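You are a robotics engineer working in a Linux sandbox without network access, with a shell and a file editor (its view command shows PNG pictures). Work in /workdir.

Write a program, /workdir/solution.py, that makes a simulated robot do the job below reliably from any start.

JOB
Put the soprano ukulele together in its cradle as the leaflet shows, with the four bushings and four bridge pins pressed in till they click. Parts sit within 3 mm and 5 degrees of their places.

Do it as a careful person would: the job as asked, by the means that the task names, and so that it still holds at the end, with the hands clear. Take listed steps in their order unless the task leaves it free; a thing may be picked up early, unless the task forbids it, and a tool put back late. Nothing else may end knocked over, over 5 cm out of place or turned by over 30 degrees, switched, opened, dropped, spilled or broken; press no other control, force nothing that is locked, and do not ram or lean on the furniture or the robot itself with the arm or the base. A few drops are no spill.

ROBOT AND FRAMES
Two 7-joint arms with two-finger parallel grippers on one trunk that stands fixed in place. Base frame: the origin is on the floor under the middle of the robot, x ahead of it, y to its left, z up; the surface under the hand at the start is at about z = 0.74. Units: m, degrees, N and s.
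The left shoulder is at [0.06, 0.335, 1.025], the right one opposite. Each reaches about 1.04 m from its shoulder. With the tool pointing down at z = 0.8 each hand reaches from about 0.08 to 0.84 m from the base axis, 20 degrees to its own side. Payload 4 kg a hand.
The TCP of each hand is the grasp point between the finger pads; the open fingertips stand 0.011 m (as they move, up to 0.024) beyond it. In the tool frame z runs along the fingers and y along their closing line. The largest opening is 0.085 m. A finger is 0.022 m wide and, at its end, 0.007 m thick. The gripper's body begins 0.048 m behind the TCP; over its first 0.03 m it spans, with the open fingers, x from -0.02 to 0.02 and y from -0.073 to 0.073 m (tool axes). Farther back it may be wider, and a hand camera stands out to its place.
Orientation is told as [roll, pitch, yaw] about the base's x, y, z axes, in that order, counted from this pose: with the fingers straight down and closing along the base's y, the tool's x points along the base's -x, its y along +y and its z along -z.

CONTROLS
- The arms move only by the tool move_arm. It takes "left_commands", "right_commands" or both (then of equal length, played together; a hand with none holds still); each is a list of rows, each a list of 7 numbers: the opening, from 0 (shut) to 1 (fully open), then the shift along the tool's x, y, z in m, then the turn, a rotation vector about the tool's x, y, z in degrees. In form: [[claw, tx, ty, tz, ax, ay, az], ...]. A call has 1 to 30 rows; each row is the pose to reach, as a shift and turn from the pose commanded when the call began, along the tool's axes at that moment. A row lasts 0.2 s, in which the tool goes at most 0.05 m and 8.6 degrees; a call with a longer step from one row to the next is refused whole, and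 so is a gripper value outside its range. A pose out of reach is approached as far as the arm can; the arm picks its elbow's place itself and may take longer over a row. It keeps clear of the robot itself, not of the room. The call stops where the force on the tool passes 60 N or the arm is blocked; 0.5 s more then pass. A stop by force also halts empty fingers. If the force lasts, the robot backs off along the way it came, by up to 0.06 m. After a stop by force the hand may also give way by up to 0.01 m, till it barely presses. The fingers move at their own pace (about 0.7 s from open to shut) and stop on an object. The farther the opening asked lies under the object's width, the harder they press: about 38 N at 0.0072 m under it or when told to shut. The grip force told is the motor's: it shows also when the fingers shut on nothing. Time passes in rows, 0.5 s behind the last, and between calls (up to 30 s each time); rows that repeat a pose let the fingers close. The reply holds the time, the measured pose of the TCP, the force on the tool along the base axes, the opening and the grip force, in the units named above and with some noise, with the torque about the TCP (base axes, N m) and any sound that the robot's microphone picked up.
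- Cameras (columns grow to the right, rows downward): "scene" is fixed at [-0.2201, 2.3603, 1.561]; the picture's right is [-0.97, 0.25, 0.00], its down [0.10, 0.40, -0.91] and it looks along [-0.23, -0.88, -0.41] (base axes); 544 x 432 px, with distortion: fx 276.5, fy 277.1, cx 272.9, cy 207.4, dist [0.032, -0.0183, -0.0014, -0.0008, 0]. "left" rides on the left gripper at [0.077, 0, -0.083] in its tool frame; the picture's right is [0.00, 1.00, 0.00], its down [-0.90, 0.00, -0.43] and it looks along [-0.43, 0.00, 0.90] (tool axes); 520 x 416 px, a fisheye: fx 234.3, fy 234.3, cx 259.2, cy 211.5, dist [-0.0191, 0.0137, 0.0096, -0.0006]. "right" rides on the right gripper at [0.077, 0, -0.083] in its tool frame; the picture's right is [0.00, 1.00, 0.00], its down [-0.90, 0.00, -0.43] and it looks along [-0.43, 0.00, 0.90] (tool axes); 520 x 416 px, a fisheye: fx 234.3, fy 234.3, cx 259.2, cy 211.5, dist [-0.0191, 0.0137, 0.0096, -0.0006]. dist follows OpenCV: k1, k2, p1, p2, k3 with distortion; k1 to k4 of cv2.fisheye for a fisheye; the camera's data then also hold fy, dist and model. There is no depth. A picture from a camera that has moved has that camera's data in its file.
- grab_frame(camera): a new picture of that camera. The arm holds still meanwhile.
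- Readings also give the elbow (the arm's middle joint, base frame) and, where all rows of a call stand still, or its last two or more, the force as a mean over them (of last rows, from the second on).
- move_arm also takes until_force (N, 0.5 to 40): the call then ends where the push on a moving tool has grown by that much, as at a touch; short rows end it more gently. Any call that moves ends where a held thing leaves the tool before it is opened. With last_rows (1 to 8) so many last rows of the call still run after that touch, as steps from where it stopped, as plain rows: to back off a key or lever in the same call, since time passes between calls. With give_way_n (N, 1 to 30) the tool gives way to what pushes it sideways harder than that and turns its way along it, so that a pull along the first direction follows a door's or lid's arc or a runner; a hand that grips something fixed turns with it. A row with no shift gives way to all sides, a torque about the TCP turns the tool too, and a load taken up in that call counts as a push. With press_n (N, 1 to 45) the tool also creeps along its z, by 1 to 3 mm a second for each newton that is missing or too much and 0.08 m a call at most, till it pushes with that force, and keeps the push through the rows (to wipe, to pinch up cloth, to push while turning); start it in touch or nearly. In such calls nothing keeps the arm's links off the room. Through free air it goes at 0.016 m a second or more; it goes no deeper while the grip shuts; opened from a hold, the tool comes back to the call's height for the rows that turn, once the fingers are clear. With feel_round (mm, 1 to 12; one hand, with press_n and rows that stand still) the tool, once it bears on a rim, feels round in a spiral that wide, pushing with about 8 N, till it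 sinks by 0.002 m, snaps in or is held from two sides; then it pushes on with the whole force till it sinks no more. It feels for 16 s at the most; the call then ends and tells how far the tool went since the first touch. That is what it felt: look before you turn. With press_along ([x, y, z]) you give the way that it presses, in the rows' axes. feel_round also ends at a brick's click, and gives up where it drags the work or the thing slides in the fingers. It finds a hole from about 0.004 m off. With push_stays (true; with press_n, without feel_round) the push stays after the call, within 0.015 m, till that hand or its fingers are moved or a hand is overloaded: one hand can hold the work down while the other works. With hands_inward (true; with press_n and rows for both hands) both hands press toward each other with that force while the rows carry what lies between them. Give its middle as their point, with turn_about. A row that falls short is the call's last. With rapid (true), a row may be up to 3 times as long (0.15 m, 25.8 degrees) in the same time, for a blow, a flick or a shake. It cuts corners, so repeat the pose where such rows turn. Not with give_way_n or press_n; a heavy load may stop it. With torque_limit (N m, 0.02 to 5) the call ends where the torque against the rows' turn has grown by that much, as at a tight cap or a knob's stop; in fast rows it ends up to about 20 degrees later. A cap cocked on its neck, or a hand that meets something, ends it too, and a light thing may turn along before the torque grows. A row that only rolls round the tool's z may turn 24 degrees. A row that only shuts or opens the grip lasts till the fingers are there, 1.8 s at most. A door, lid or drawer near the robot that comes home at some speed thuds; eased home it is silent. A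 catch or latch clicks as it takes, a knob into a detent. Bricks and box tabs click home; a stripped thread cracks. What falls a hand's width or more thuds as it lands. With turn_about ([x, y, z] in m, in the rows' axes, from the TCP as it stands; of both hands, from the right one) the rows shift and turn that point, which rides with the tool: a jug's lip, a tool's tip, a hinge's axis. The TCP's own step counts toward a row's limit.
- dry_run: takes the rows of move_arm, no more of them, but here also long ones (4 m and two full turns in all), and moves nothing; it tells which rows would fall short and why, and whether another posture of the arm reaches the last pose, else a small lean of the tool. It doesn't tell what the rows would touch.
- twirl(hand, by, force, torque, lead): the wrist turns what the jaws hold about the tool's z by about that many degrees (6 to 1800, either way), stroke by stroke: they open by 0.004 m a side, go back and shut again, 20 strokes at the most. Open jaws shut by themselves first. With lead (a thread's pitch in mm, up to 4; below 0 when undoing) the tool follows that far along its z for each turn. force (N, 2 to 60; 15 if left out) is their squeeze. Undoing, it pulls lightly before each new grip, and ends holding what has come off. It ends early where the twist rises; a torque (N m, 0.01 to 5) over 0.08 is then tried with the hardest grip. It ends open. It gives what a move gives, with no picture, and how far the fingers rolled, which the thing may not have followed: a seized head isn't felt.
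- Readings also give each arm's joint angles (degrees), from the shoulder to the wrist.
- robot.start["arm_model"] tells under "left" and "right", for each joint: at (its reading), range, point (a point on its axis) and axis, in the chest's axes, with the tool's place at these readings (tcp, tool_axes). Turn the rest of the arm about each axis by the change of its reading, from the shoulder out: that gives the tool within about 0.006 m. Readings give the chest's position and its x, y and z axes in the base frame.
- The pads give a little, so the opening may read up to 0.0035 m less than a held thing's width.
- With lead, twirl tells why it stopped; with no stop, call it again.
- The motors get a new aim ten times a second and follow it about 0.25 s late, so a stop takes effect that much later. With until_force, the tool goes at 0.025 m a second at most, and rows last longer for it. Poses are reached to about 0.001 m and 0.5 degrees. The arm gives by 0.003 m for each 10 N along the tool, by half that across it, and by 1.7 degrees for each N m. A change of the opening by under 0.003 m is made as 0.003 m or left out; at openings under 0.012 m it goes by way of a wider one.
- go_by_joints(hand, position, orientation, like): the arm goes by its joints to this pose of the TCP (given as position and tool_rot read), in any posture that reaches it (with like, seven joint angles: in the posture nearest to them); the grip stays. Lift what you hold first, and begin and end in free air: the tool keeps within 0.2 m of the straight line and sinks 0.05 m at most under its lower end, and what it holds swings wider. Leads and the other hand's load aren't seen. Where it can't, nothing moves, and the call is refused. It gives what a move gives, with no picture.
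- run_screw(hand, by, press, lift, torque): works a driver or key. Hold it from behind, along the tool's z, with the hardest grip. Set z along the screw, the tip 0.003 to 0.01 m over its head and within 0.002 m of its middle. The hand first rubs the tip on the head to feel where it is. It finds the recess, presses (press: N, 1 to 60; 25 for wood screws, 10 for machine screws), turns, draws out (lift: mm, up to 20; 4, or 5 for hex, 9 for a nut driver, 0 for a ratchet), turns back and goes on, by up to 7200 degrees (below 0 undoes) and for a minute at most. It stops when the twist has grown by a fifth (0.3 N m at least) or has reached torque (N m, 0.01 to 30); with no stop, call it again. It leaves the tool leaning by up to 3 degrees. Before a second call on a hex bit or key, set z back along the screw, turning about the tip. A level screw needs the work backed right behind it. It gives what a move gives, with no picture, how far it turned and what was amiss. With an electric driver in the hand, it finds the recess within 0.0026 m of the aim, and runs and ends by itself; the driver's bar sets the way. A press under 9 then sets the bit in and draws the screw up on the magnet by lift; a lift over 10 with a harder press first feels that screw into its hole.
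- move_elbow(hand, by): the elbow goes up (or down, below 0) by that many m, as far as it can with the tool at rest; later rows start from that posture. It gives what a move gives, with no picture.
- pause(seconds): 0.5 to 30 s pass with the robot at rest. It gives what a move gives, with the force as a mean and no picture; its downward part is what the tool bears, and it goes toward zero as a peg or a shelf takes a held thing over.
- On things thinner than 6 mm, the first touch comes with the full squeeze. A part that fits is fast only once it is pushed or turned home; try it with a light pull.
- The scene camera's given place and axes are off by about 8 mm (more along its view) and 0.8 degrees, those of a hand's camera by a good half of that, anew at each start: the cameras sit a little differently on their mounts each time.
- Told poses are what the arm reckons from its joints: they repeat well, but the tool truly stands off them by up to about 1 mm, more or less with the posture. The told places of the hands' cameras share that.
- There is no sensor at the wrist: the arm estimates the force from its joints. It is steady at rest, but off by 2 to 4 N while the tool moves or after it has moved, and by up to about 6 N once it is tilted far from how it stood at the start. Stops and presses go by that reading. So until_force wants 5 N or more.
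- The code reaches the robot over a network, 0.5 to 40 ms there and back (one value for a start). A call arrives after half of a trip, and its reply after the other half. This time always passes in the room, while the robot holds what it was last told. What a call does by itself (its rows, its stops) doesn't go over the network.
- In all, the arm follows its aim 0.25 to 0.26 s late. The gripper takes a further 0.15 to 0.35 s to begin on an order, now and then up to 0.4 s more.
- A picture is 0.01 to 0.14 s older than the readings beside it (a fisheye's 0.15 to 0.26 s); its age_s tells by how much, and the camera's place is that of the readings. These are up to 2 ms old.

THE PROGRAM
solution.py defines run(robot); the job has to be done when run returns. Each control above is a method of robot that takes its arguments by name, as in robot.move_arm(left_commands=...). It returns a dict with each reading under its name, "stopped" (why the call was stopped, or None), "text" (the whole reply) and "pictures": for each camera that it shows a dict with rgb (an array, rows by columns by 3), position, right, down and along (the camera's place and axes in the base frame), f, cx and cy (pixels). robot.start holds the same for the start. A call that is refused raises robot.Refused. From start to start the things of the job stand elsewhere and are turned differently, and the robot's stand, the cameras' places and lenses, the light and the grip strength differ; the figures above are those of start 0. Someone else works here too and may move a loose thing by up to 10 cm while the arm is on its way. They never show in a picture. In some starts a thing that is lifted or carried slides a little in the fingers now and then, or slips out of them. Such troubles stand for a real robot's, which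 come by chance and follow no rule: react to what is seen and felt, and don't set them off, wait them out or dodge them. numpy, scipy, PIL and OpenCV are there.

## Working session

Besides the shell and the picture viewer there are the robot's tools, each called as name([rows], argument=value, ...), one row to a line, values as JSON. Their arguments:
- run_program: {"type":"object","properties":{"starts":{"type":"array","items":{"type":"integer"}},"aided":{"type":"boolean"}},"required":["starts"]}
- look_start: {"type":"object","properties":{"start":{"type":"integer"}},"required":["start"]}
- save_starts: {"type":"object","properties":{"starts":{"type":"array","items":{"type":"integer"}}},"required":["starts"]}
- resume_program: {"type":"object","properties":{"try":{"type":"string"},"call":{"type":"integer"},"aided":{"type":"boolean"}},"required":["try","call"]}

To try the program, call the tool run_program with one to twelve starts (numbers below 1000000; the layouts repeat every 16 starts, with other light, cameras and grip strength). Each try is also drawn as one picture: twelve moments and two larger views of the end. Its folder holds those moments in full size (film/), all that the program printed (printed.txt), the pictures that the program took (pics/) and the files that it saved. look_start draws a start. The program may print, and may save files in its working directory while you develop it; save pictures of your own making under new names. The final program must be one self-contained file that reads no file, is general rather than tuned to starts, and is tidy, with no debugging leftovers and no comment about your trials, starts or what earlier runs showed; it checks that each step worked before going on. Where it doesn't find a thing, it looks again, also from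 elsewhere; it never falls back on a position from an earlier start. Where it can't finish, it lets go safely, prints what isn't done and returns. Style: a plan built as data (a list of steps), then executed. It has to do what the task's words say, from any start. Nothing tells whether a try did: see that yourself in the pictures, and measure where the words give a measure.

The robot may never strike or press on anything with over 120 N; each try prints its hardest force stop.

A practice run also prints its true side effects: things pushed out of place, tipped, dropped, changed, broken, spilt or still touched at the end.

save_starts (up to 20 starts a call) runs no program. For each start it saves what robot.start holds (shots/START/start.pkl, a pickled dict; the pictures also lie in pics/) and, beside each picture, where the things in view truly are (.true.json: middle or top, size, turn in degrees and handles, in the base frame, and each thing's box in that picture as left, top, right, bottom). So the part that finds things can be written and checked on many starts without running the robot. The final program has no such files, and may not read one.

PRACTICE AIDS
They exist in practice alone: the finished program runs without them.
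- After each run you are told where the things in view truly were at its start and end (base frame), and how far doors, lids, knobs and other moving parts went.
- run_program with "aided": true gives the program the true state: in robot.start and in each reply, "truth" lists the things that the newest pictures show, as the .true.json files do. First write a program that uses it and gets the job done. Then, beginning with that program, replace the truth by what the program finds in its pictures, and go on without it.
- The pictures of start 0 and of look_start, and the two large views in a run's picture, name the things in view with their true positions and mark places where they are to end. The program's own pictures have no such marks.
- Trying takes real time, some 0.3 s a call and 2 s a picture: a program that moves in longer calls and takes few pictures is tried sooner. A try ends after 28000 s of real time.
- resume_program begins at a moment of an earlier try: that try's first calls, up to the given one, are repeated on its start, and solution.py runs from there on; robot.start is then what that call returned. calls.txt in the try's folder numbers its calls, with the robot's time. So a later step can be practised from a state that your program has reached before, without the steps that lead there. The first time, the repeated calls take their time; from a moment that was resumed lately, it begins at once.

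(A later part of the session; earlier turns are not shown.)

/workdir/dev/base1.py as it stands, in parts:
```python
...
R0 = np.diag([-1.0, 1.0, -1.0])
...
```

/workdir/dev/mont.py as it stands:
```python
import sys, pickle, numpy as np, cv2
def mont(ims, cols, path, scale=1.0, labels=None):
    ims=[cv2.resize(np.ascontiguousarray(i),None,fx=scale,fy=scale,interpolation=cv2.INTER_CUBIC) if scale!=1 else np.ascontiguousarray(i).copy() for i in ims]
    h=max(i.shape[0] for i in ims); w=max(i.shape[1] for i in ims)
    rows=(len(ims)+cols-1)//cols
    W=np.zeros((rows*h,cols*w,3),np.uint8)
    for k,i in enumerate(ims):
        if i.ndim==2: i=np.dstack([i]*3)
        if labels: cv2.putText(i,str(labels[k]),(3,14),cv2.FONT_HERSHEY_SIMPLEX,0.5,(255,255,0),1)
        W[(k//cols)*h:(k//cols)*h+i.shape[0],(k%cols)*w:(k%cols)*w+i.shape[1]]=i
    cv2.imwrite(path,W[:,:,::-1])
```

```bash
cd /workdir; python3 -c "
import sys; sys.path.insert(0,'dev')
from mont import *
np.set_printoptions(precision=4,suppress=True,linewidth=150)
S=pickle.load(open('runs/004_start3/survey.pkl','rb'))
for i,s in enumerate(S): print(i,s['name'],s['q'],s['R'].T@(s['pic']['position']-s['p']))
D={s['name']:s for s in S}
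sel=['R_bush1','R_bushlow','R_nutlow','R_necklow1','R_necklow2','R_necklow3','R_mort0','R_mort90b']
mont([D[i]['pic']['rgb'][:330,40:480] for i in sel],4,'v/a.png',1.15,sel)
sel=['L_holes1','L_bridge0','L_bridgelow','L_saddle0','L_holes90low','L_saddle270','L_hand','L_hand90']
mont([D[i]['pic']['rgb'][:380,40:480] for i in sel],4,'v/b.png',1.15,sel)
"
```

```text
0 settle [-20.1, 34.9, -39.0, 84.6, 22.7, 68.5, 157.8] [ 0.0766 -0.0001 -0.083 ]
1 settle [-20.1, 34.9, -39.0, 84.6, 22.7, 68.5, 157.8] [ 0.0767 -0.0001 -0.083 ]
2 settle [-20.1, 34.9, -39.0, 84.6, 22.7, 68.5, 157.8] [ 0.0767  0.     -0.083 ]
3 settle [-20.0, 34.8, -39.0, 84.7, 22.7, 68.5, 157.7] [ 0.0765 -0.0002 -0.083 ]
4 settle [-20.0, 34.8, -39.0, 84.7, 22.7, 68.5, 157.7] [ 0.0765 -0.0002 -0.083 ]
5 R_over [-11.0, 50.0, -35.0, 64.6, 27.3, 73.1, 158.2] [ 0.0768 -0.0004 -0.0829]
6 R_bush0 [-19.9, 52.2, -33.0, 81.7, 31.5, 55.4, 159.1] [ 0.0769 -0.0005 -0.0832]
7 R_bush1 [-18.3, 51.5, -32.7, 84.5, 31.7, 53.2, 156.2] [ 0.0766 -0.0002 -0.0831]
8 R_bushlow [15.8, 34.9, 26.6, 131.9, 40.3, -25.4, 139.5] [ 0.0766 -0.0001 -0.0831]
9 R_nutlow [-8.1, 42.6, -4.5, 102.5, 61.1, -0.1, 124.5] [ 0.0767 -0.0003 -0.0828]
10 R_nut0 [-14.3, 71.7, -40.1, 36.4, 38.9, 79.8, 171.3] [ 0.0768 -0.0001 -0.0831]
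11 R_head0 [-2.9, 71.5, -38.9, 28.2, 36.7, 86.0, 165.9] [ 0.0769 -0.0002 -0.083 ]
12 R_head1 [-3.7, 63.8, -39.5, 49.9, 40.8, 66.7, 152.0] [ 0.0768 -0.0002 -0.0831]
13 R_neck1 [5.3, 66.3, -38.0, 42.9, 40.6, 70.1, 147.8] [ 0.0767 -0.0003 -0.0832]
14 R_neck2 [14.3, 69.0, -36.2, 35.2, 41.0, 72.1, 144.2] [ 0.0767 -0.0002 -0.0829]
15 R_neck3 [21.1, 71.6, -34.5, 28.4, 41.7, 72.8, 141.4] [ 0.0768 -0.0003 -0.0827]
16 R_necklow3 [27.5, 47.8, -5.2, 89.4, 69.4, 22.9, 89.1] [ 0.0765 -0.0004 -0.0829]
17 R_necklow2 [23.1, 43.6, 3.8, 99.0, 80.4, 10.3, 81.8] [ 0.077  -0.0001 -0.0829]
18 R_necklow1 [3.0, 41.8, -7.1, 104.6, 115.2, 10.1, 60.8] [ 0.0766 -0.0005 -0.0828]
19 R_rest [34.7, 54.5, 49.8, 77.6, 137.3, -67.6, 19.8] [ 0.0766 -0.0004 -0.083 ]
20 R_mort0 [47.8, 61.2, 49.7, 55.0, 136.8, -79.0, -8.3] [ 0.0769 -0.0002 -0.0831]
21 R_mort1 [42.5, 66.6, 49.1, 40.7, 135.9, -84.8, -12.9] [ 0.0767 -0.0003 -0.0832]
22 R_mort90 [55.3, 60.7, 64.9, 73.5, 126.4, -77.4, -82.3] [ 0.0765  0.0004 -0.0832]
23 R_mort90b [56.2, 61.6, 64.5, 69.7, 125.9, -78.9, -86.8] [ 0.0763  0.0001 -0.0831]
24 R_heel90 [20.6, 79.1, 57.9, 2.3, 119.7, -107.3, -109.4] [ 0.0765 -0.0002 -0.0831]
25 R_heel90low [20.5, 77.6, 58.1, 1.8, 119.4, -108.8, -109.8] [ 0.0766 -0.0002 -0.0831]
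26 R_neck90 [21.1, 73.9, 61.4, 26.5, 122.8, -97.6, -88.0] [ 0.0765 -0.0002 -0.0832]
27 R_head90 [20.4, 68.9, 63.2, 47.4, 123.6, -86.0, -69.2] [ 0.0765  0.0002 -0.0831]
28 R_nut90 [12.5, 69.6, 62.5, 47.7, 123.3, -85.0, -61.4] [ 0.0767  0.0002 -0.0833]
29 R_bush90 [25.7, 59.0, 63.3, 90.8, 124.1, -66.9, -39.8] [ 0.0769  0.0003 -0.0833]
30 R_bush180 [39.7, 66.5, 81.4, 103.6, 111.5, -77.4, -120.6] [ 0.0771  0.0004 -0.0828]
31 R_head180 [31.8, 70.6, 79.0, 63.0, 112.2, -89.4, -151.0] [ 0.077   0.0002 -0.083 ]
32 R_mort270 [40.2, 78.9, 104.5, 65.0, 94.2, -107.4, -175.2] [ 0.0772  0.0004 -0.0829]
33 R_mort270low [40.2, 78.9, 104.5, 65.0, 94.2, -107.4, -175.2] [ 0.0773  0.0004 -0.083 ]
34 L_over [-13.7, 54.3, -52.8, 61.7, 40.9, 80.9, 148.4] [ 0.078  -0.0005 -0.0828]
35 L_holes0 [-6.2, 57.8, -50.8, 70.6, 44.2, 71.1, 135.4] [ 0.0776 -0.0005 -0.0828]
36 L_holes1 [-3.7, 61.8, -50.0, 59.5, 44.1, 75.8, 140.9] [ 0.0782 -0.0005 -0.0827]
37 L_rose [7.8, 63.2, -48.4, 54.1, 43.1, 77.5, 133.8] [ 0.0777 -0.0004 -0.0832]
38 L_mort [15.9, 66.4, -47.1, 44.3, 42.7, 81.4, 132.9] [ 0.0779 -0.0003 -0.0828]
39 L_fret0 [12.8, 72.2, -44.5, 33.9, 49.6, 73.2, 142.6] [ 0.0776 -0.0003 -0.0832]
40 L_fret1 [7.6, 71.8, -45.0, 34.5, 47.3, 76.2, 147.4] [ 0.0776 -0.0006 -0.083 ]
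41 L_fret2 [1.3, 71.7, -45.6, 34.6, 45.3, 78.7, 154.5] [ 0.078  -0.0004 -0.0829]
42 L_bridge0 [-7.7, 74.4, -47.7, 32.6, 45.6, 82.7, 164.2] [ 0.0776 -0.0004 -0.083 ]
43 L_bridgelow [-14.7, 45.9, -26.5, 102.0, 95.3, 17.8, 92.3] [ 0.0779 -0.0003 -0.0833]
44 L_saddle0 [-20.3, 56.2, -48.3, 83.2, 45.4, 61.0, 142.2] [ 0.0774 -0.0004 -0.0828]
45 L_pins0 [-29.3, 58.0, -48.6, 83.6, 47.3, 60.4, 149.9] [ 0.0776 -0.0005 -0.0827]
46 L_pins1 [-35.5, 50.7, -48.1, 105.2, 49.9, 48.4, 141.7] [ 0.0776 -0.0005 -0.0828]
47 L_pins90 [-26.0, 49.6, -26.9, 89.8, 27.8, 47.5, 78.2] [ 0.077   0.0008 -0.0833]
48 L_saddle90 [-19.3, 44.4, -29.6, 92.3, 26.5, 50.3, 69.7] [ 0.0771  0.0008 -0.0832]
49 L_bridge90 [-11.6, 64.1, -27.6, 50.2, 26.1, 70.4, 79.4] [ 0.0775  0.0011 -0.0826]
50 L_fret90 [2.5, 72.0, -25.7, 26.1, 23.3, 89.2, 76.4] [ 0.0774  0.0006 -0.0829]
51 L_holes90 [-3.3, 46.0, -29.1, 82.6, 24.5, 58.0, 58.6] [ 0.0775  0.0008 -0.0826]
52 L_holes90low [23.4, 52.8, -16.6, 64.3, 37.1, 85.4, 43.9] [ 0.0773  0.0007 -0.0832]
53 L_mort90 [15.8, 52.7, -28.5, 67.4, 24.8, 65.6, 45.2] [ 0.0772  0.0006 -0.083 ]
54 L_holes180 [14.4, 38.3, -7.4, 92.1, 5.6, 50.0, -23.5] [ 0.0758  0.0002 -0.0828]
55 L_holes270 [30.1, 45.3, 15.0, 77.6, -12.0, 58.7, -102.8] [ 0.0765 -0.0008 -0.0827]
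56 L_saddle270 [-9.5, 42.6, -1.0, 92.4, -35.9, 55.8, -57.8] [ 0.0767 -0.0009 -0.0828]
57 L_bridge270 [-4.8, 62.2, 4.3, 50.4, -30.2, 73.0, -72.8] [ 0.0766 -0.0009 -0.0828]
58 L_hand [-45.4, 71.5, -91.8, 97.6, 11.8, 41.7, 156.9] [ 0.0777  0.0002 -0.0824]
59 R_hand [71.1, 34.2, 61.1, 83.8, 149.7, -79.6, -8.8] [ 0.0766 -0.0003 -0.0834]
60 L_hand90 [-45.4, 71.5, -91.8, 97.6, 11.8, 41.7, 156.9] [ 0.0778  0.0002 -0.0825]
```

View /workdir/v/a.png

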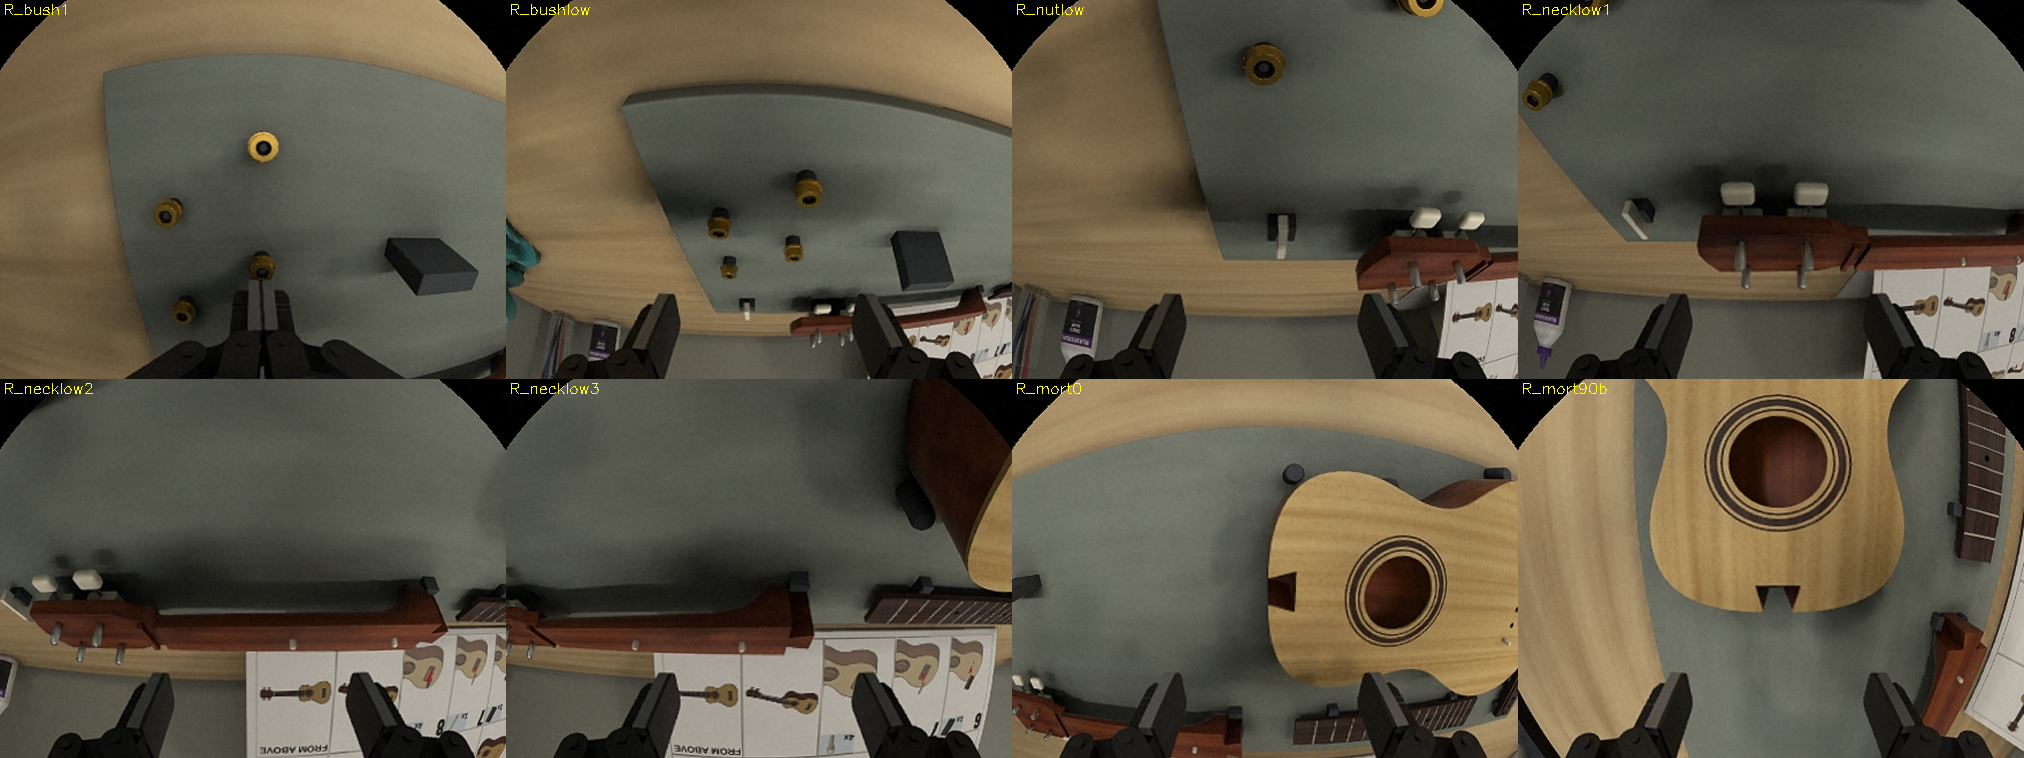

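View /workdir/v/b.png

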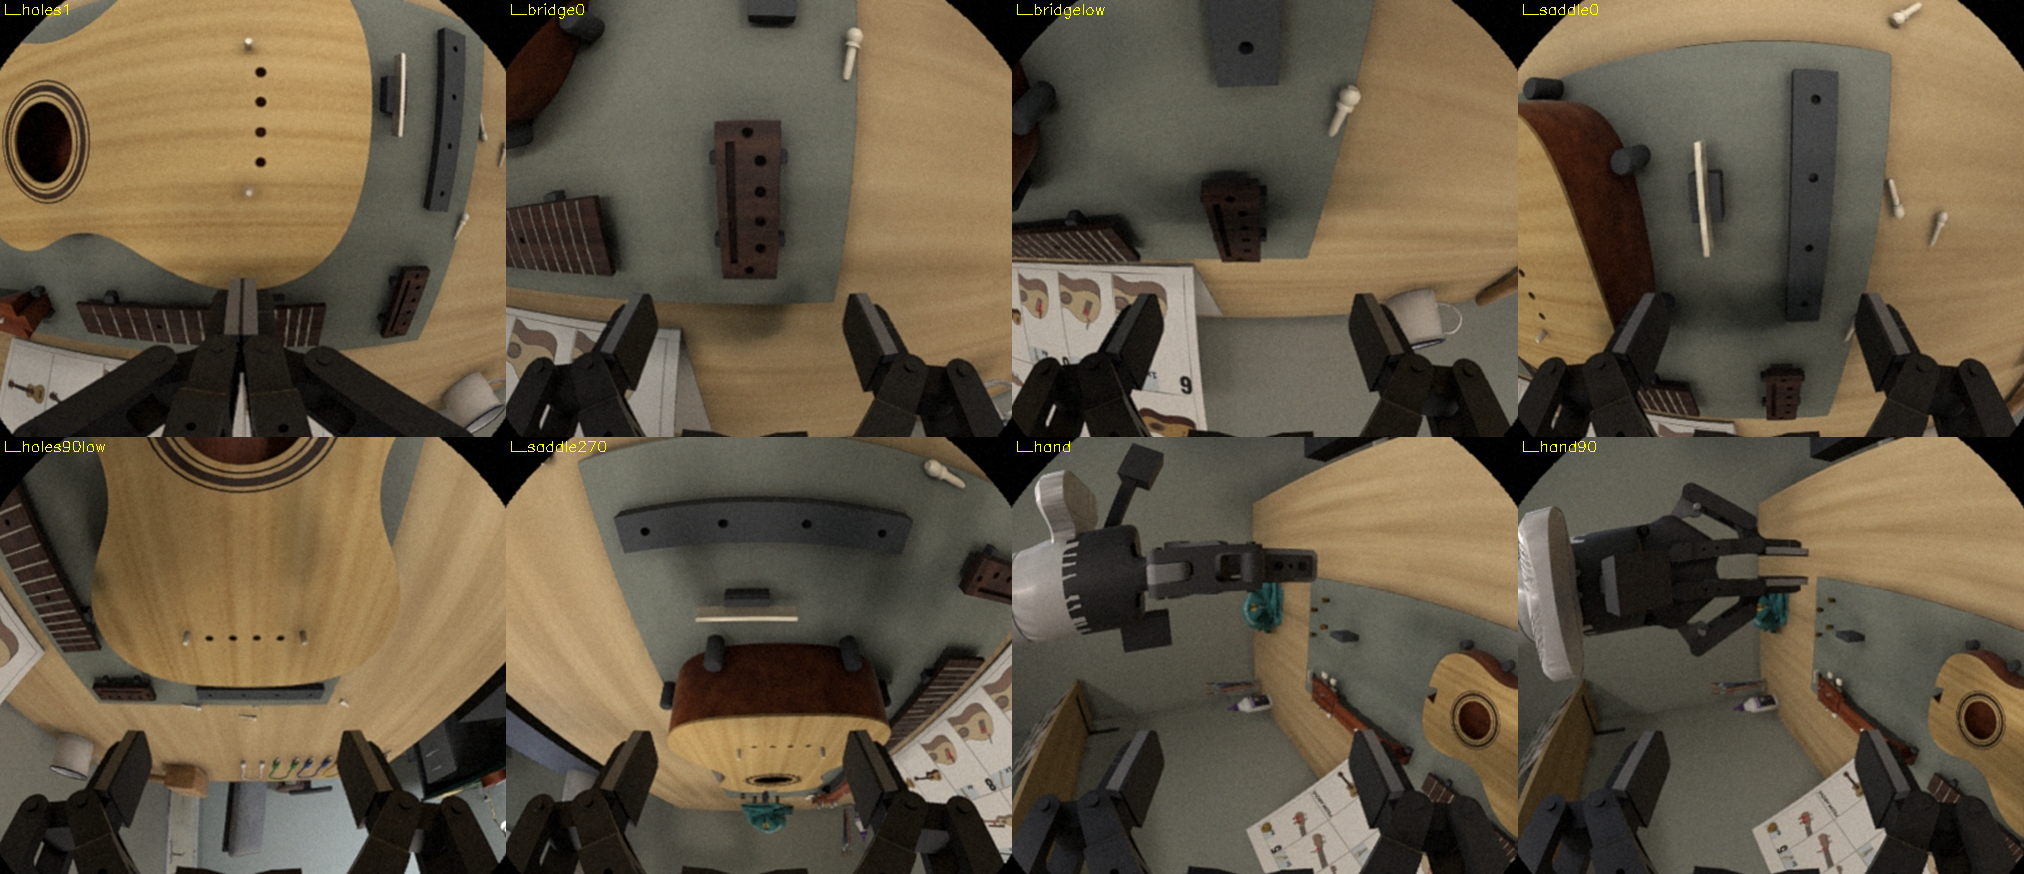

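```bash
cd /workdir; cat > dev/vis.py <<'EOF'
import numpy as np, cv2, pickle
from scipy.spatial.transform import Rotation as Rot
from scipy.optimize import least_squares
from scipy import ndimage as ndi
from mont import mont
np.set_printoptions(precision=4,suppress=True,linewidth=160)
class V:
    def __init__(s, pic, cal=None, dp=None):
        s.pic=pic; s.rgb=pic['rgb']
        A=np.array([pic['right'],pic['down'],pic['along']],float).T
        u,_,vt=np.linalg.svd(A); s.R0=u@vt; s.p0=np.array(pic['position'],float)
        s.k=np.array(pic['dist']); s.f=np.array([pic['f'],pic['fy']]); s.c=np.array([pic['cx'],pic['cy']])
        s.set(cal,dp)
    def set(s,cal=None,dp=None):
        cal=np.zeros(6) if cal is None else cal
        s.p=s.p0+s.R0@cal[:3]+(0 if dp is None else dp); s.R=s.R0@Rot.from_rotvec(cal[3:6]).as_matrix(); return s
    def proj(s,P):
        X=(np.asarray(P,float)-s.p)@s.R
        r=np.hypot(X[...,0],X[...,1])+1e-12; t=np.arctan2(r,X[...,2]); t2=t*t
        d=t*(1+t2*(s.k[0]+t2*(s.k[1]+t2*(s.k[2]+t2*s.k[3]))))
        return X[...,:2]*(d/r)[...,None]*s.f+s.c
    def ray(s,px):
        x=(np.asarray(px,float)-s.c)/s.f; d=np.linalg.norm(x,axis=-1)+1e-12; t=d.copy()
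        for _ in range(8):
            t2=t*t; t=d/(1+t2*(s.k[0]+t2*(s.k[1]+t2*(s.k[2]+t2*s.k[3]))))
        return np.concatenate([x*(np.sin(t)/d)[...,None],np.cos(t)[...,None]],-1)@s.R.T
    def hit(s,px,z):
        r=s.ray(px); return s.p+r*((z-s.p[2])/r[...,2])[...,None]
    def plane(s,o,a,b,na,nb,interp=cv2.INTER_CUBIC):
        P=np.array(o)+np.arange(na)[None,:,None]*np.array(a)+np.arange(nb)[:,None,None]*np.array(b)
        m=s.proj(P).astype(np.float32)
        return cv2.remap(s.rgb,m[...,0],m[...,1],interp)
    def ortho(s,x0,x1,y0,y1,z,res,grid=None,gamma=1):
        im=s.plane([x0,y0,z],[0,res,0],[res,0,0],int(round((y1-y0)/res)),int(round((x1-x0)/res)))
        if gamma!=1: im=(255*(im/255.)**gamma).astype(np.uint8)
        if grid: ticks(im,y0,x0,res,res,grid)
        return im
def ticks(im,a0,b0,ra,rb,grid):
    h,w=im.shape[:2]
    A=[a for a in np.arange(np.ceil(min(a0,a0+w*ra)/grid)*grid,max(a0,a0+w*ra),grid)]
    B=[b for b in np.arange(np.ceil(min(b0,b0+h*rb)/grid)*grid,max(b0,b0+h*rb),grid)]
    for a in A:
        c=int(round((a-a0)/ra)); cv2.putText(im,'%d'%round(a*1000),(c-12,h-4),cv2.FONT_HERSHEY_SIMPLEX,0.35,(0,255,255),1)
        for b in B:
            r=int(round((b-b0)/rb)); cv2.drawMarker(im,(c,r),(0,255,255),cv2.MARKER_CROSS,5,1)
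    for b in B:
        r=int(round((b-b0)/rb)); cv2.putText(im,'%d'%round(b*1000),(0,r+4),cv2.FONT_HERSHEY_SIMPLEX,0.35,(0,255,255),1)
EOF
cat > dev/sift_cal.py <<'EOF'
from vis import *
import itertools
S=pickle.load(open('runs/004_start3/survey.pkl','rb'))
S=[s for s in S if s['name'] not in('settle','L_hand','L_hand90','R_hand','R_mort270low')]
vs=[V(s['pic']) for s in S]
sift=cv2.SIFT_create(contrastThreshold=0.012)
F=[]
for s,v in zip(S,vs):
    # features in a top-down rectified picture
    h=v.p[2]-0.77; res=0.0005; n=700
    o=np.array([v.p[0]-n/2*res,v.p[1]-n/2*res,0.77])
    im=v.plane(o,[0,res,0],[res,0,0],n,n)
    kp,de=sift.detectAndCompute(cv2.cvtColor(im,cv2.COLOR_RGB2GRAY),None)
    P=np.array([o+[k.pt[1]*res,k.pt[0]*res,0] for k in kp]); px=v.proj(P)
    ok=(np.linalg.norm(px-v.c,axis=1)<245)&(px[:,1]>4)&(px[:,1]<250)
    F.append((px[ok],de[ok]))
bf=cv2.BFMatcher()
M=[]
def epi(a,b,pa,pb):
    ra,rb=a.ray(pa),b.ray(pb); t=b.p-a.p
    na=np.cross(t,ra); nb=np.cross(t,rb)
    e=(na*rb).sum(-1)
    return 234*e/np.sqrt((na**2).sum(-1)+(nb**2).sum(-1))
for i,j in itertools.combinations(range(len(S)),2):
    if S[i]['side']!=S[j]['side']: continue
    d=np.linalg.norm(vs[i].p-vs[j].p)
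    if d>0.17 or d<0.025: continue
    m=[a for a,b in bf.knnMatch(F[i][1],F[j][1],k=2) if a.distance<0.7*b.distance]
    if len(m)<6: continue
    pa=F[i][0][[a.queryIdx for a in m]]; pb=F[j][0][[a.trainIdx for a in m]]
    ok=(abs(epi(vs[i],vs[j],pa,pb))<14)&(np.linalg.norm(vs[i].hit(pa,0.78)-vs[j].hit(pb,0.78),axis=1)<0.07)
    if ok.sum()>=6: M.append((i,j,pa[ok],pb[ok]))
print(len(M),sum(len(m[2]) for m in M))
cal={}
for side in ('right','left'):
    Ms=[m for m in M if S[m[0]]['side']==side]
    def f(x):
        for v in vs: v.set(x)
        return np.concatenate([epi(vs[i],vs[j],a,b) for i,j,a,b in Ms])
    x=np.zeros(6)
    for sc in (3,1,0.4):
        r=least_squares(f,x,loss='cauchy',f_scale=sc,x_scale=0.003); x=r.x
    print(side,x[:3]*1000,np.degrees(x[3:]),np.median(abs(r.fun)),len(r.fun))
    cal[side]=x
pickle.dump(cal,open('dev/cal3.pkl','wb'))
EOF
PYTHONPATH=dev python3 dev/sift_cal.py
```

```text
Traceback (most recent call last):
  File "/workdir/dev/sift_cal.py", line 1, in <module>
    from vis import *
  File "/workdir/dev/vis.py", line 1, in <module>
    import numpy as np, cv2, pickle
ModuleNotFoundError: No module named 'cv2'
```

```bash
cd /workdir; echo $PYTHONPATH; python3 dev/sift_cal.py
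```

```text
101 1325
right [-3.4786 -1.9324 -4.3149] [-0.0634 -0.2473 -0.0434] 0.6349545272544832 610
left [ 3.371  -1.0153  6.3818] [-0.4534  0.3703  0.311 ] 0.6027813712845542 715
```

```bash
cd /workdir; cat > dev/d3.py <<'EOF'
from vis import *
S=pickle.load(open('runs/004_start3/survey.pkl','rb'))
cal=pickle.load(open('dev/cal3.pkl','rb'))
D={s['name']:V(s['pic'],cal[s['side']]) for s in S}
EOF
cat > dev/t.py <<'EOF'
from d3 import *
g=0.7
a=[D[n].ortho(0.675,0.78,y0,y0+0.16,0.80,0.0002,0.01,g) for n,y0 in [('R_head0',-0.335),('R_neck2',-0.18)]]
# side views on the plane x=0.728
def side(n,y0,x=0.728):
    im=D[n].plane([x,y0,0.82],[0,0.0002,0],[0,0,-0.0002],800,400); im=(255*(im/255.)**g).astype(np.uint8); ticks(im,y0,0.82,0.0002,-0.0002,0.01); return im
a+=[side('R_necklow1',-0.335,0.715),side('R_necklow3',-0.18,0.71)]
mont(a,2,'v/a.png')
EOF
python3 dev/t.py
```

```text
(no output)
```

View /workdir/v/a.png

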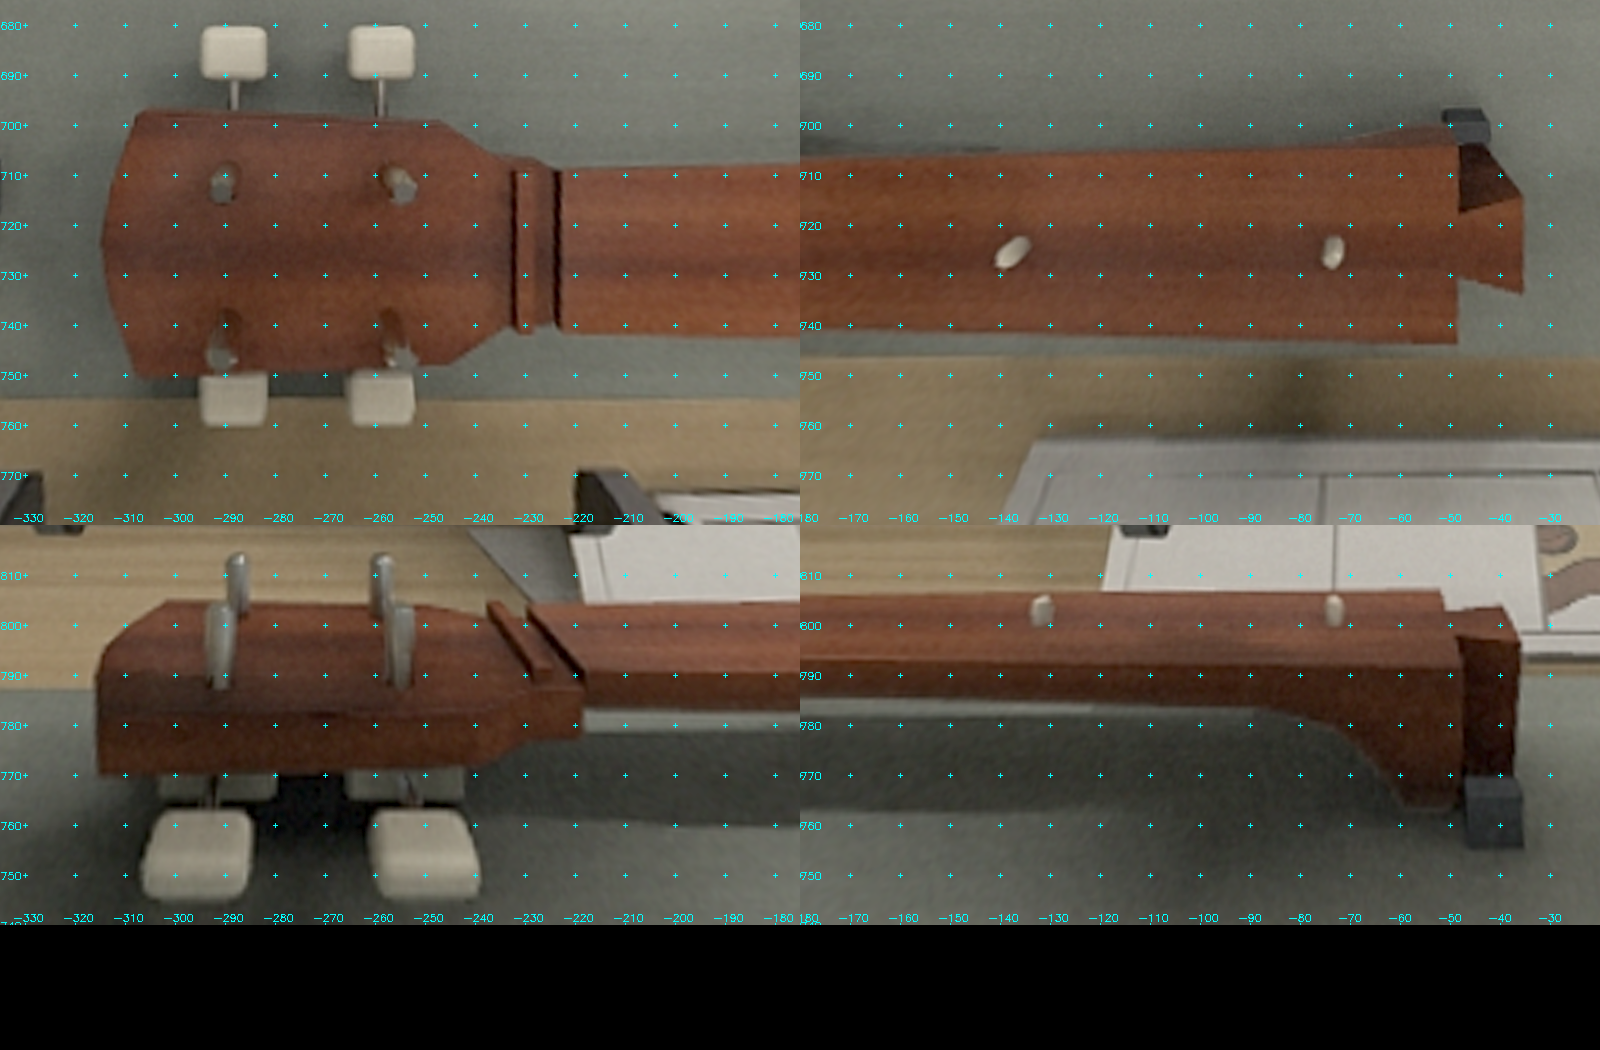

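```bash
cd /workdir; cat > dev/t.py <<'EOF'
from d3 import *
g=0.7
a=[D['L_holes0'].ortho(0.53,0.64,0.13,0.23,0.809,0.0002,0.01,g), D['L_bridge0'].ortho(0.665,0.775,0.25,0.35,0.769,0.0002,0.01,0.5), D['L_mort'].ortho(0.53,0.64,-0.02,0.08,0.809,0.0002,0.01,g), D['L_saddle0'].ortho(0.50,0.61,0.24,0.34,0.765,0.0002,0.01,g)]
mont(a,4,'v/a.png')
a=cv2.imread('v/a.png'); b=D['L_fret1'].ortho(0.705,0.765,0.0,0.24,0.768,0.00012,0.01,0.5)[:,:,::-1]
cv2.imwrite('v/a.png',np.vstack([a,b[:,:2000]]))
EOF
python3 dev/t.py
```

```text
(no output)
```

View /workdir/v/a.png

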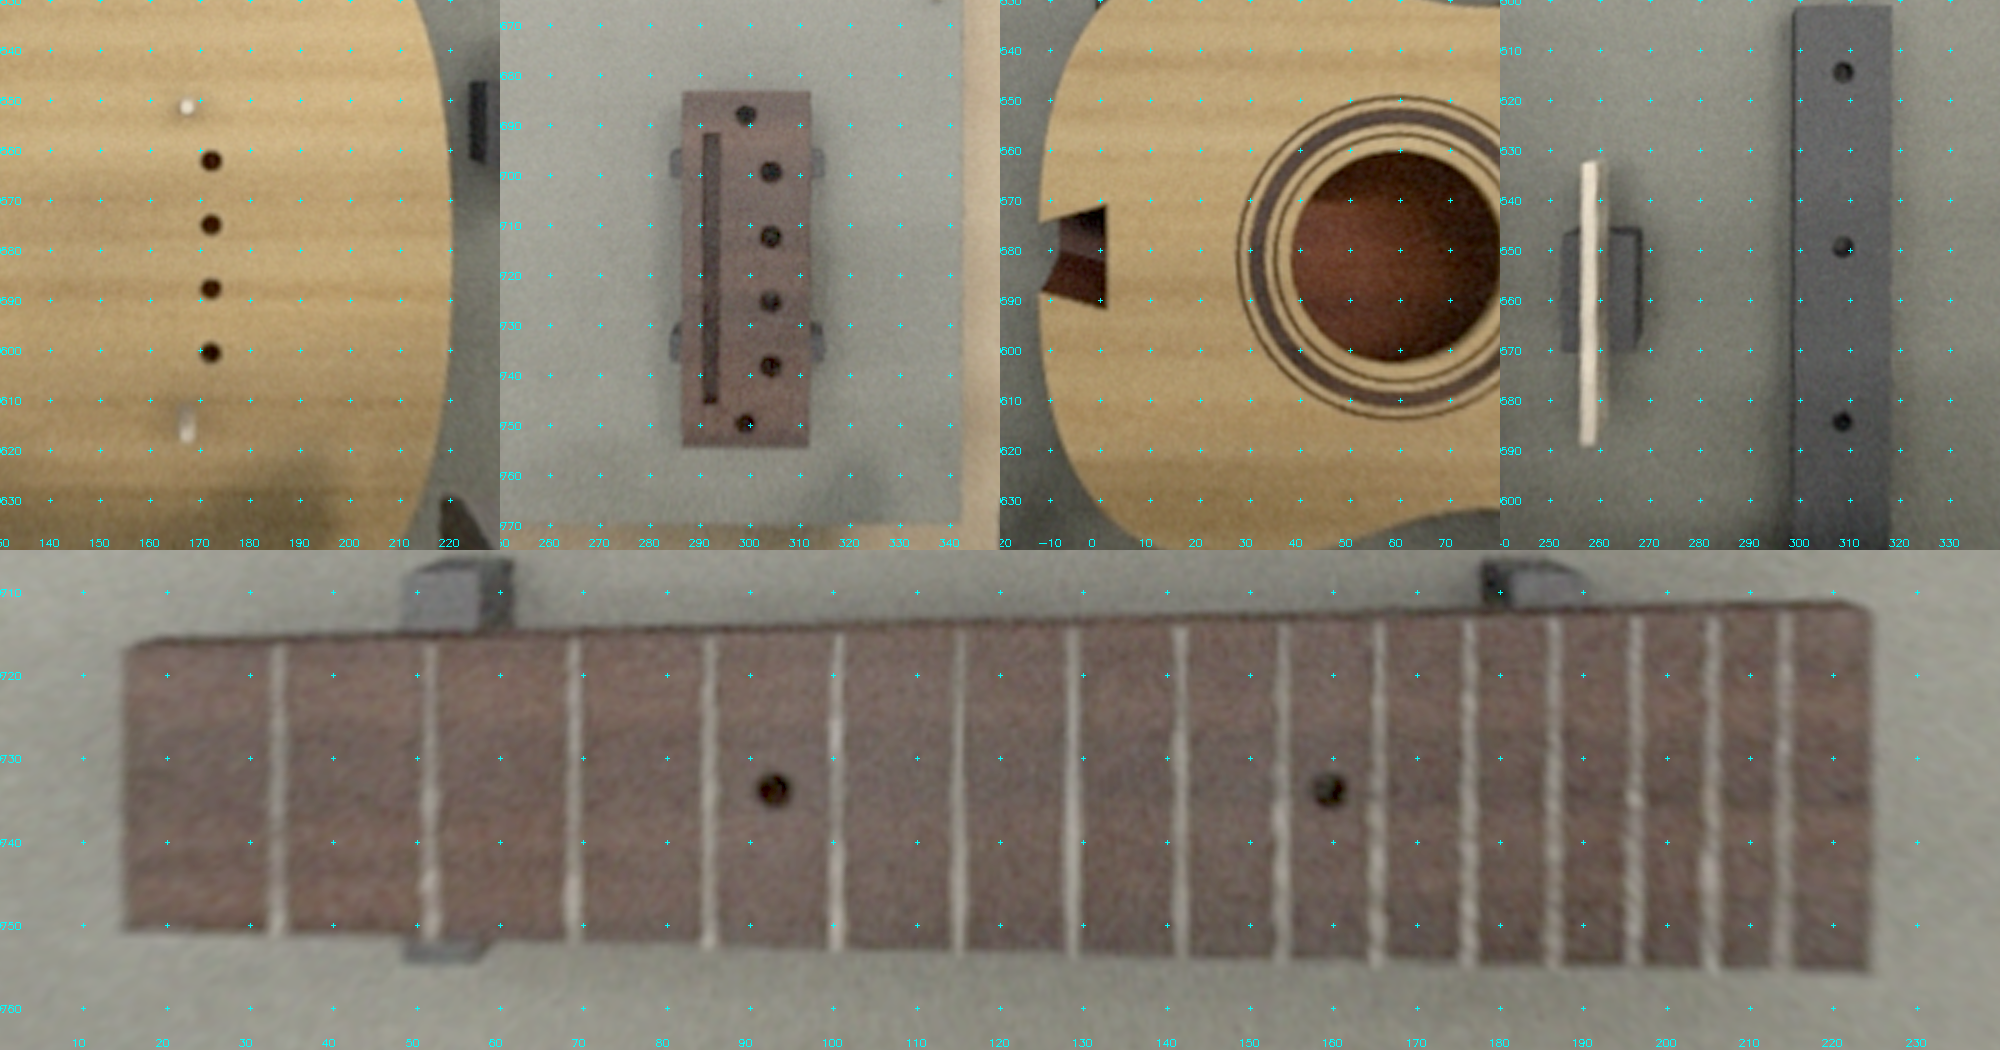

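```bash
cd /workdir; cat > dev/edge.py <<'EOF'
from vis import *
def chan(v,name):
    if not hasattr(v,'ch'): v.ch={}
    if name not in v.ch:
        I=v.rgb.astype(np.float32)
        w={'lum':(0.33,0.34,0.33),'red':(1,-1,0),'R':(1,0,0),'warm':(1,0,-1),'blue':(0,0,1)}[name]
        v.ch[name]=cv2.GaussianBlur(I@np.array(w,np.float32),(0,0),0.6)
    return v.ch[name]
def samp(img,px):
    return ndi.map_coordinates(img,[px[...,1],px[...,0]],order=1,mode='nearest')
def fingermask(v,px):
    # crude: lower part of picture where fingers may be
    return ~((px[:,1]>245)&((abs(px[:,0]-259)>70)|(px[:,1]>340)))
def measure(v,P,N,ch,kind,rng):
    """P points, N direction across the edge (3D). kind: +1/-1 edge (rise along N), +2/-2 ridge"""
    px=v.proj(P); n3=v.proj(P+1e-4*N)-px
    T=measure.T
    t=v.proj(P+1e-4*T)-px; t/=np.linalg.norm(t,axis=1)[:,None]+1e-12
    n=np.c_[-t[:,1],t[:,0]]; n*=np.sign((n*n3).sum(1))[:,None]
    s=np.arange(-rng-2,rng+2.01,0.5)
    pr=sum(samp(chan(v,ch),px[:,None]+s[None,:,None]*n[:,None]+k*t[:,None]) for k in(-1,0,1))/3
    if abs(kind)==1: g=(pr[:,4:]-pr[:,:-4])*kind/2; s=s[2:-2]
    else: g=(2*pr[:,3:-3]-pr[:,6:]-pr[:,:-6])*kind/4; s=s[3:-3]
    pk=(g[:,1:-1]>=g[:,:-2])&(g[:,1:-1]>g[:,2:])
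    sc=np.where(pk,g[:,1:-1]*np.exp(-0.5*(s[1:-1]/(rng*0.8))**2),-1)
    k=sc.argmax(1)+1; i=np.arange(len(k)); a,b,c=g[i,k-1],g[i,k],g[i,k+1]
    d=s[k]+0.5*np.clip(0.5*(a-c)/np.minimum(a-2*b+c,-1e-6),-1,1)
    ok=(sc.max(1)>1.5)&(np.linalg.norm(px-v.c,axis=1)<250)&(px[:,1]>5)&(px[:,1]<410)
    return px+d[:,None]*n,n,np.where(ok,np.minimum(b/8,1),0)
def line(a,b,n,N,trim=0.0):
    a,b=np.array(a,float),np.array(b,float); L=np.linalg.norm(b-a); T=(b-a)/L
    s=np.linspace(trim/L,1-trim/L,n)
    return a+s[:,None]*(b-a),np.tile(T,(n,1)),np.tile(np.array(N,float),(n,1))
def circle(c,r,n):
    a=np.arange(n)*2*np.pi/n; N=np.c_[np.cos(a),np.sin(a),0*a]
    return np.array(c)+r*N,np.c_[-np.sin(a),np.cos(a),0*a],N
def bundle(views,sides,model,par,free,cal,fitcal=True,rngs=(6,4,2.5,2,2),dpsig=0.0005,drsig=0.001,maskf=None,verbose=True,far=0.2):
    """model(par,view)-> list of (P,T,N,ch,kind) in mm, world"""
    names=list(free); sd=sorted(set(sides)); nv=len(views)
    x=np.r_[[par[k] for k in names],np.concatenate([cal[s]*1000 for s in sd]),np.zeros(6*nv)]
    c0=len(names); d0=c0+6*len(sd)
    def setv(x,i):
        j=c0+6*sd.index(sides[i]); c=x[j:j+6]/1000
        d=x[d0+6*i:d0+6*i+6]/1000
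        views[i].set(c+np.r_[0,0,0,d[3:]],d[:3])
    def geo(x,i):
        p=dict(par); p.update(zip(names,x[:c0])); return model(p,views[i])
    for rng in rngs:
        M=[]
        for i,v in enumerate(views):
            setv(x,i); ms=[]
            for P,T,N,ch,kind in geo(x,i):
                measure.T=T; q,n,w=measure(v,P/1000,N,ch,kind,rng)
                w=w*fingermask(v,q)*(np.linalg.norm(P/1000-v.p,axis=1)<far)
                if maskf: w=w*maskf(v,P/1000,q)
                ms.append((q,n,w))
            M.append([np.concatenate(a) for a in zip(*ms)])
        def res(x,i):
            setv(x,i); P=np.concatenate([g[0] for g in geo(x,i)])/1000
            return ((views[i].proj(P)-M[i][0])*M[i][1]).sum(1)
        for it in range(4):
            H=np.zeros((len(x),len(x))); g=np.zeros(len(x)); allr=[]
            for i in range(nv):
                r=res(x,i); w=M[i][2]/(1+(r/(0.25*rng))**2)**2/0.5**2
                j=c0+6*sd.index(sides[i])
                idx=list(range(c0))+(list(range(j,j+6)) if fitcal else [])+list(range(d0+6*i,d0+6*i+6))
                J=np.zeros((len(r),len(idx)))
                for a,k in enumerate(idx):
                    y=x.copy(); y[k]+=0.01; J[:,a]=(res(y,i)-r)/0.01
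                H[np.ix_(idx,idx)]+=J.T@(w[:,None]*J); g[idx]+=J.T@(w*r); allr.append(r[M[i][2]>0])
            pr=np.r_[np.full(c0,1e-2),np.full(d0-c0,1e-3),np.tile([1e-6/dpsig**2]*3+[1e-6/drsig**2]*3,nv)]
            g[d0:]+=pr[d0:]*x[d0:]
            x=x-np.linalg.solve(H+np.diag(pr),g)
    for i in range(nv): setv(x,i)
    p=dict(par); p.update(zip(names,x[:c0]))
    sig=np.sqrt(np.diag(np.linalg.inv(H+np.diag(pr))))
    c={s:x[c0+6*k:c0+6*k+6]/1000 for k,s in enumerate(sd)}
    if verbose:
        print(' '.join('%s=%.2f(%.2f)'%(k,p[k],sig[i]) for i,k in enumerate(names)))
        if fitcal:
            for s in sd: print(s,c[s][:3]*1000,np.degrees(c[s][3:]))
    return p,c,x[d0:].reshape(-1,6),[(len(r),np.median(abs(r)) if len(r) else 0) for r in allr]
def draw(v,geo,sc=3,box=None):
    P=np.concatenate([g[0] for g in geo])/1000; px=v.proj(P)
    if box is None:
        lo=np.maximum(px.min(0)-10,0).astype(int); hi=np.minimum(px.max(0)+10,[519,415]).astype(int)
    else: lo,hi=np.array(box[:2]),np.array(box[2:])
    im=cv2.resize((255*(v.rgb[lo[1]:hi[1],lo[0]:hi[0]]/255.)**0.7).astype(np.uint8),None,fx=sc,fy=sc,interpolation=cv2.INTER_CUBIC)
    for q in ((px-lo+0.5)*sc-0.5): cv2.circle(im,(int(round(q[0]*16)),int(round(q[1]*16))),10,(0,255,255),-1,cv2.LINE_AA,4)
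    return im
EOF
cat > dev/m_body.py <<'EOF'
from d3 import *
from edge import *
from scipy.interpolate import CubicSpline
def body(p,v):
    E=[]
    for r,k in ((p['r1'],-2),(p['r4'],-2)): E.append((*circle([0,0,0],r,60),'lum',k))
    E.append((*circle([0,0,0],p['r0'],50),'lum',1))
    for u in (-1.5,-.5,.5,1.5): E.append((*circle([u*p['hp'],p['hv'],0],p['hr'],10),'lum',1))
    E.append((*line([-p['mw'],p['mv'],0],[p['mw'],p['mv'],0],10,[0,1,0],2),'lum',1))
    for s in (-1,1): E.append((*line([s*p['mw'],p['mv'],0],[s*p['mn'],-72,0],6,[s,0,0],2),'lum',1))
    Rz=Rot.from_euler('xyz',[p['rx'],p['ry'],p['yaw']],degrees=True).as_matrix(); t=np.array([p['x'],p['y'],p['z']])
    return [(P@Rz.T+t,T@Rz.T,N@Rz.T,c,k) for P,T,N,c,k in E]
par=dict(x=581.5,y=59.5,z=809,yaw=0,rx=0,ry=0,r0=21.3,r1=24.8,r4=32,hp=13,hv=112.5,hr=2.1,mw=10.4,mn=6.8,mv=-58.3)
if __name__=='__main__':
  for side,names in (('left',['L_over','L_holes0','L_holes1','L_rose','L_mort','L_holes90','L_mort90','L_holes180','L_holes270','L_holes90low','L_fret0']),('right',['R_mort0','R_mort1','R_mort90','R_mort90b','R_neck3'])):
    vs=[D[n] for n in names]
    p,c,dp,st=bundle(vs,[side]*len(vs),body,par,['x','y','z','yaw','r0','r1','r4','hp','hv','hr','mw','mn','mv'] if side=='left' else ['x','y','z','yaw'],cal,rngs=(8,5,3,2,2))
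    for n,d,s in zip(names,dp,st): print(n,d.round(2),s)
    if side=='left': par=p
    cal.update(c)
  pickle.dump(cal,open('dev/cal3b.pkl','wb'))
EOF
time python3 dev/m_body.py
```

```text
x=581.68(0.24) y=60.30(0.24) z=808.37(1.13) yaw=0.01(0.14) r0=21.68(0.06) r1=24.87(0.06) r4=32.44(0.08) hp=12.96(0.04) hv=111.84(0.28) hr=2.03(0.02) mw=10.75(0.11) mn=7.15(0.13) mv=-58.85(0.16)
left [ 3.3777 -0.529   5.7704] [-0.3693  0.4083  0.2028]
L_over [0. 0. 0. 0. 0. 0.] (0, 0)
L_holes0 [-0.15 -0.1   0.1   0.04 -0.2   0.81] (210, np.float64(0.09379876325280037))
L_holes1 [ 0.14  0.03  0.17 -0.11 -0.21  0.38] (210, np.float64(0.08462456983088945))
L_rose [-0.03 -0.26 -0.42  0.16  0.16 -0.  ] (232, np.float64(0.11092255790189402))
L_mort [ 0.12  0.12 -0.23 -0.09 -0.14 -0.19] (192, np.float64(0.07422374006552675))
L_holes90 [-0.02  0.07  0.12 -0.01 -0.06  0.03] (67, np.float64(0.06537226799156166))
L_mort90 [-0.17  0.12  0.   -0.06  0.16 -0.35] (192, np.float64(0.09906830689510737))
L_holes180 [ 0.26  0.01  0.01  0.18 -0.28 -0.14] (223, np.float64(0.06982749489775021))
L_holes270 [-0.06  0.11 -0.1   0.1   0.18 -0.33] (187, np.float64(0.12094932986372128))
L_holes90low [-0.09 -0.09  0.36 -0.22  0.38 -0.22] (98, np.float64(0.11893242585226418))
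L_fret0 [0. 0. 0. 0. 0. 0.] (0, 0)
x=583.17(0.93) y=60.23(0.37) z=801.83(9.46) yaw=-0.13(0.78)
right [-3.4286 -5.1851  1.7032] [-0.2183 -0.3483 -0.0659]
R_mort0 [ 0.14  0.02 -0.02 -0.05  0.02 -0.02] (192, np.float64(0.10032726379258466))
R_mort1 [-0.14 -0.02  0.17  0.08 -0.06  0.24] (192, np.float64(0.07734136621388679))
R_mort90 [-0.03 -0.06  0.07 -0.01  0.03 -0.1 ] (122, np.float64(0.14000107407792506))
R_mort90b [ 0.03  0.06 -0.22 -0.02  0.01 -0.11] (192, np.float64(0.10614391134659439))
R_neck3 [0. 0. 0. 0. 0. 0.] (0, 0)
real	0m4.330s
user	0m4.195s
sys	0m0.159s
```

```bash
cd /workdir; cat > dev/t.py <<'EOF'
from d3 import *
cal=pickle.load(open('dev/cal3b.pkl','rb'))
for s in S: D[s['name']].set(cal[s['side']])
def close(n,c,size,npx=400,g=0.7,grid=0.005):
    v=D[n]; c=np.array(c); d=c-v.p; d/=np.linalg.norm(d)
    a=np.cross(d,[0,0,1]) if abs(d[2])<0.97 else np.array([0,1.,0]); a-=d*(a@d); a/=np.linalg.norm(a); b=np.cross(d,a)
    r=size/npx
    im=v.plane(c-a*size/2-b*size/2,a*r,b*r,npx,npx); im=(255*(im/255.)**g).astype(np.uint8); ticks(im,-size/2,-size/2,r,r,grid)
    cv2.putText(im,'%s el %.0f'%(n,np.degrees(np.arcsin(-d[2]))),(20,14),cv2.FONT_HERSHEY_SIMPLEX,0.5,(255,255,0),1)
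    return im
if __name__=='__main__':
  a=[close('R_bush1',[0.53,-0.33,0.764],0.03),close('R_bushlow',[0.53,-0.33,0.764],0.03),close('R_necklow1',[0.62,-0.375,0.764],0.03),close('R_nut0',[0.725,-0.365,0.766],0.045),close('R_nut90',[0.725,-0.365,0.766],0.045),
   close('R_nutlow',[0.725,-0.365,0.766],0.045),close('R_necklow1',[0.725,-0.365,0.766],0.045),close('L_saddle270',[0.56,0.26,0.766],0.065),close('L_saddle90',[0.56,0.26,0.766],0.065),close('L_pins90',[0.56,0.26,0.766],0.065),
   close('L_pins1',[0.455,0.364,0.743],0.035),close('L_bridgelow',[0.665,0.342,0.756],0.035),close('R_necklow1',[0.713,-0.29,0.795],0.035),close('R_neck90',[0.728,-0.226,0.795],0.05),close('R_head90',[0.728,-0.27,0.795],0.08,grid=0.01)]
  mont(a,5,'v/a.png')
EOF
python3 dev/t.py
```

```text
(no output)
```

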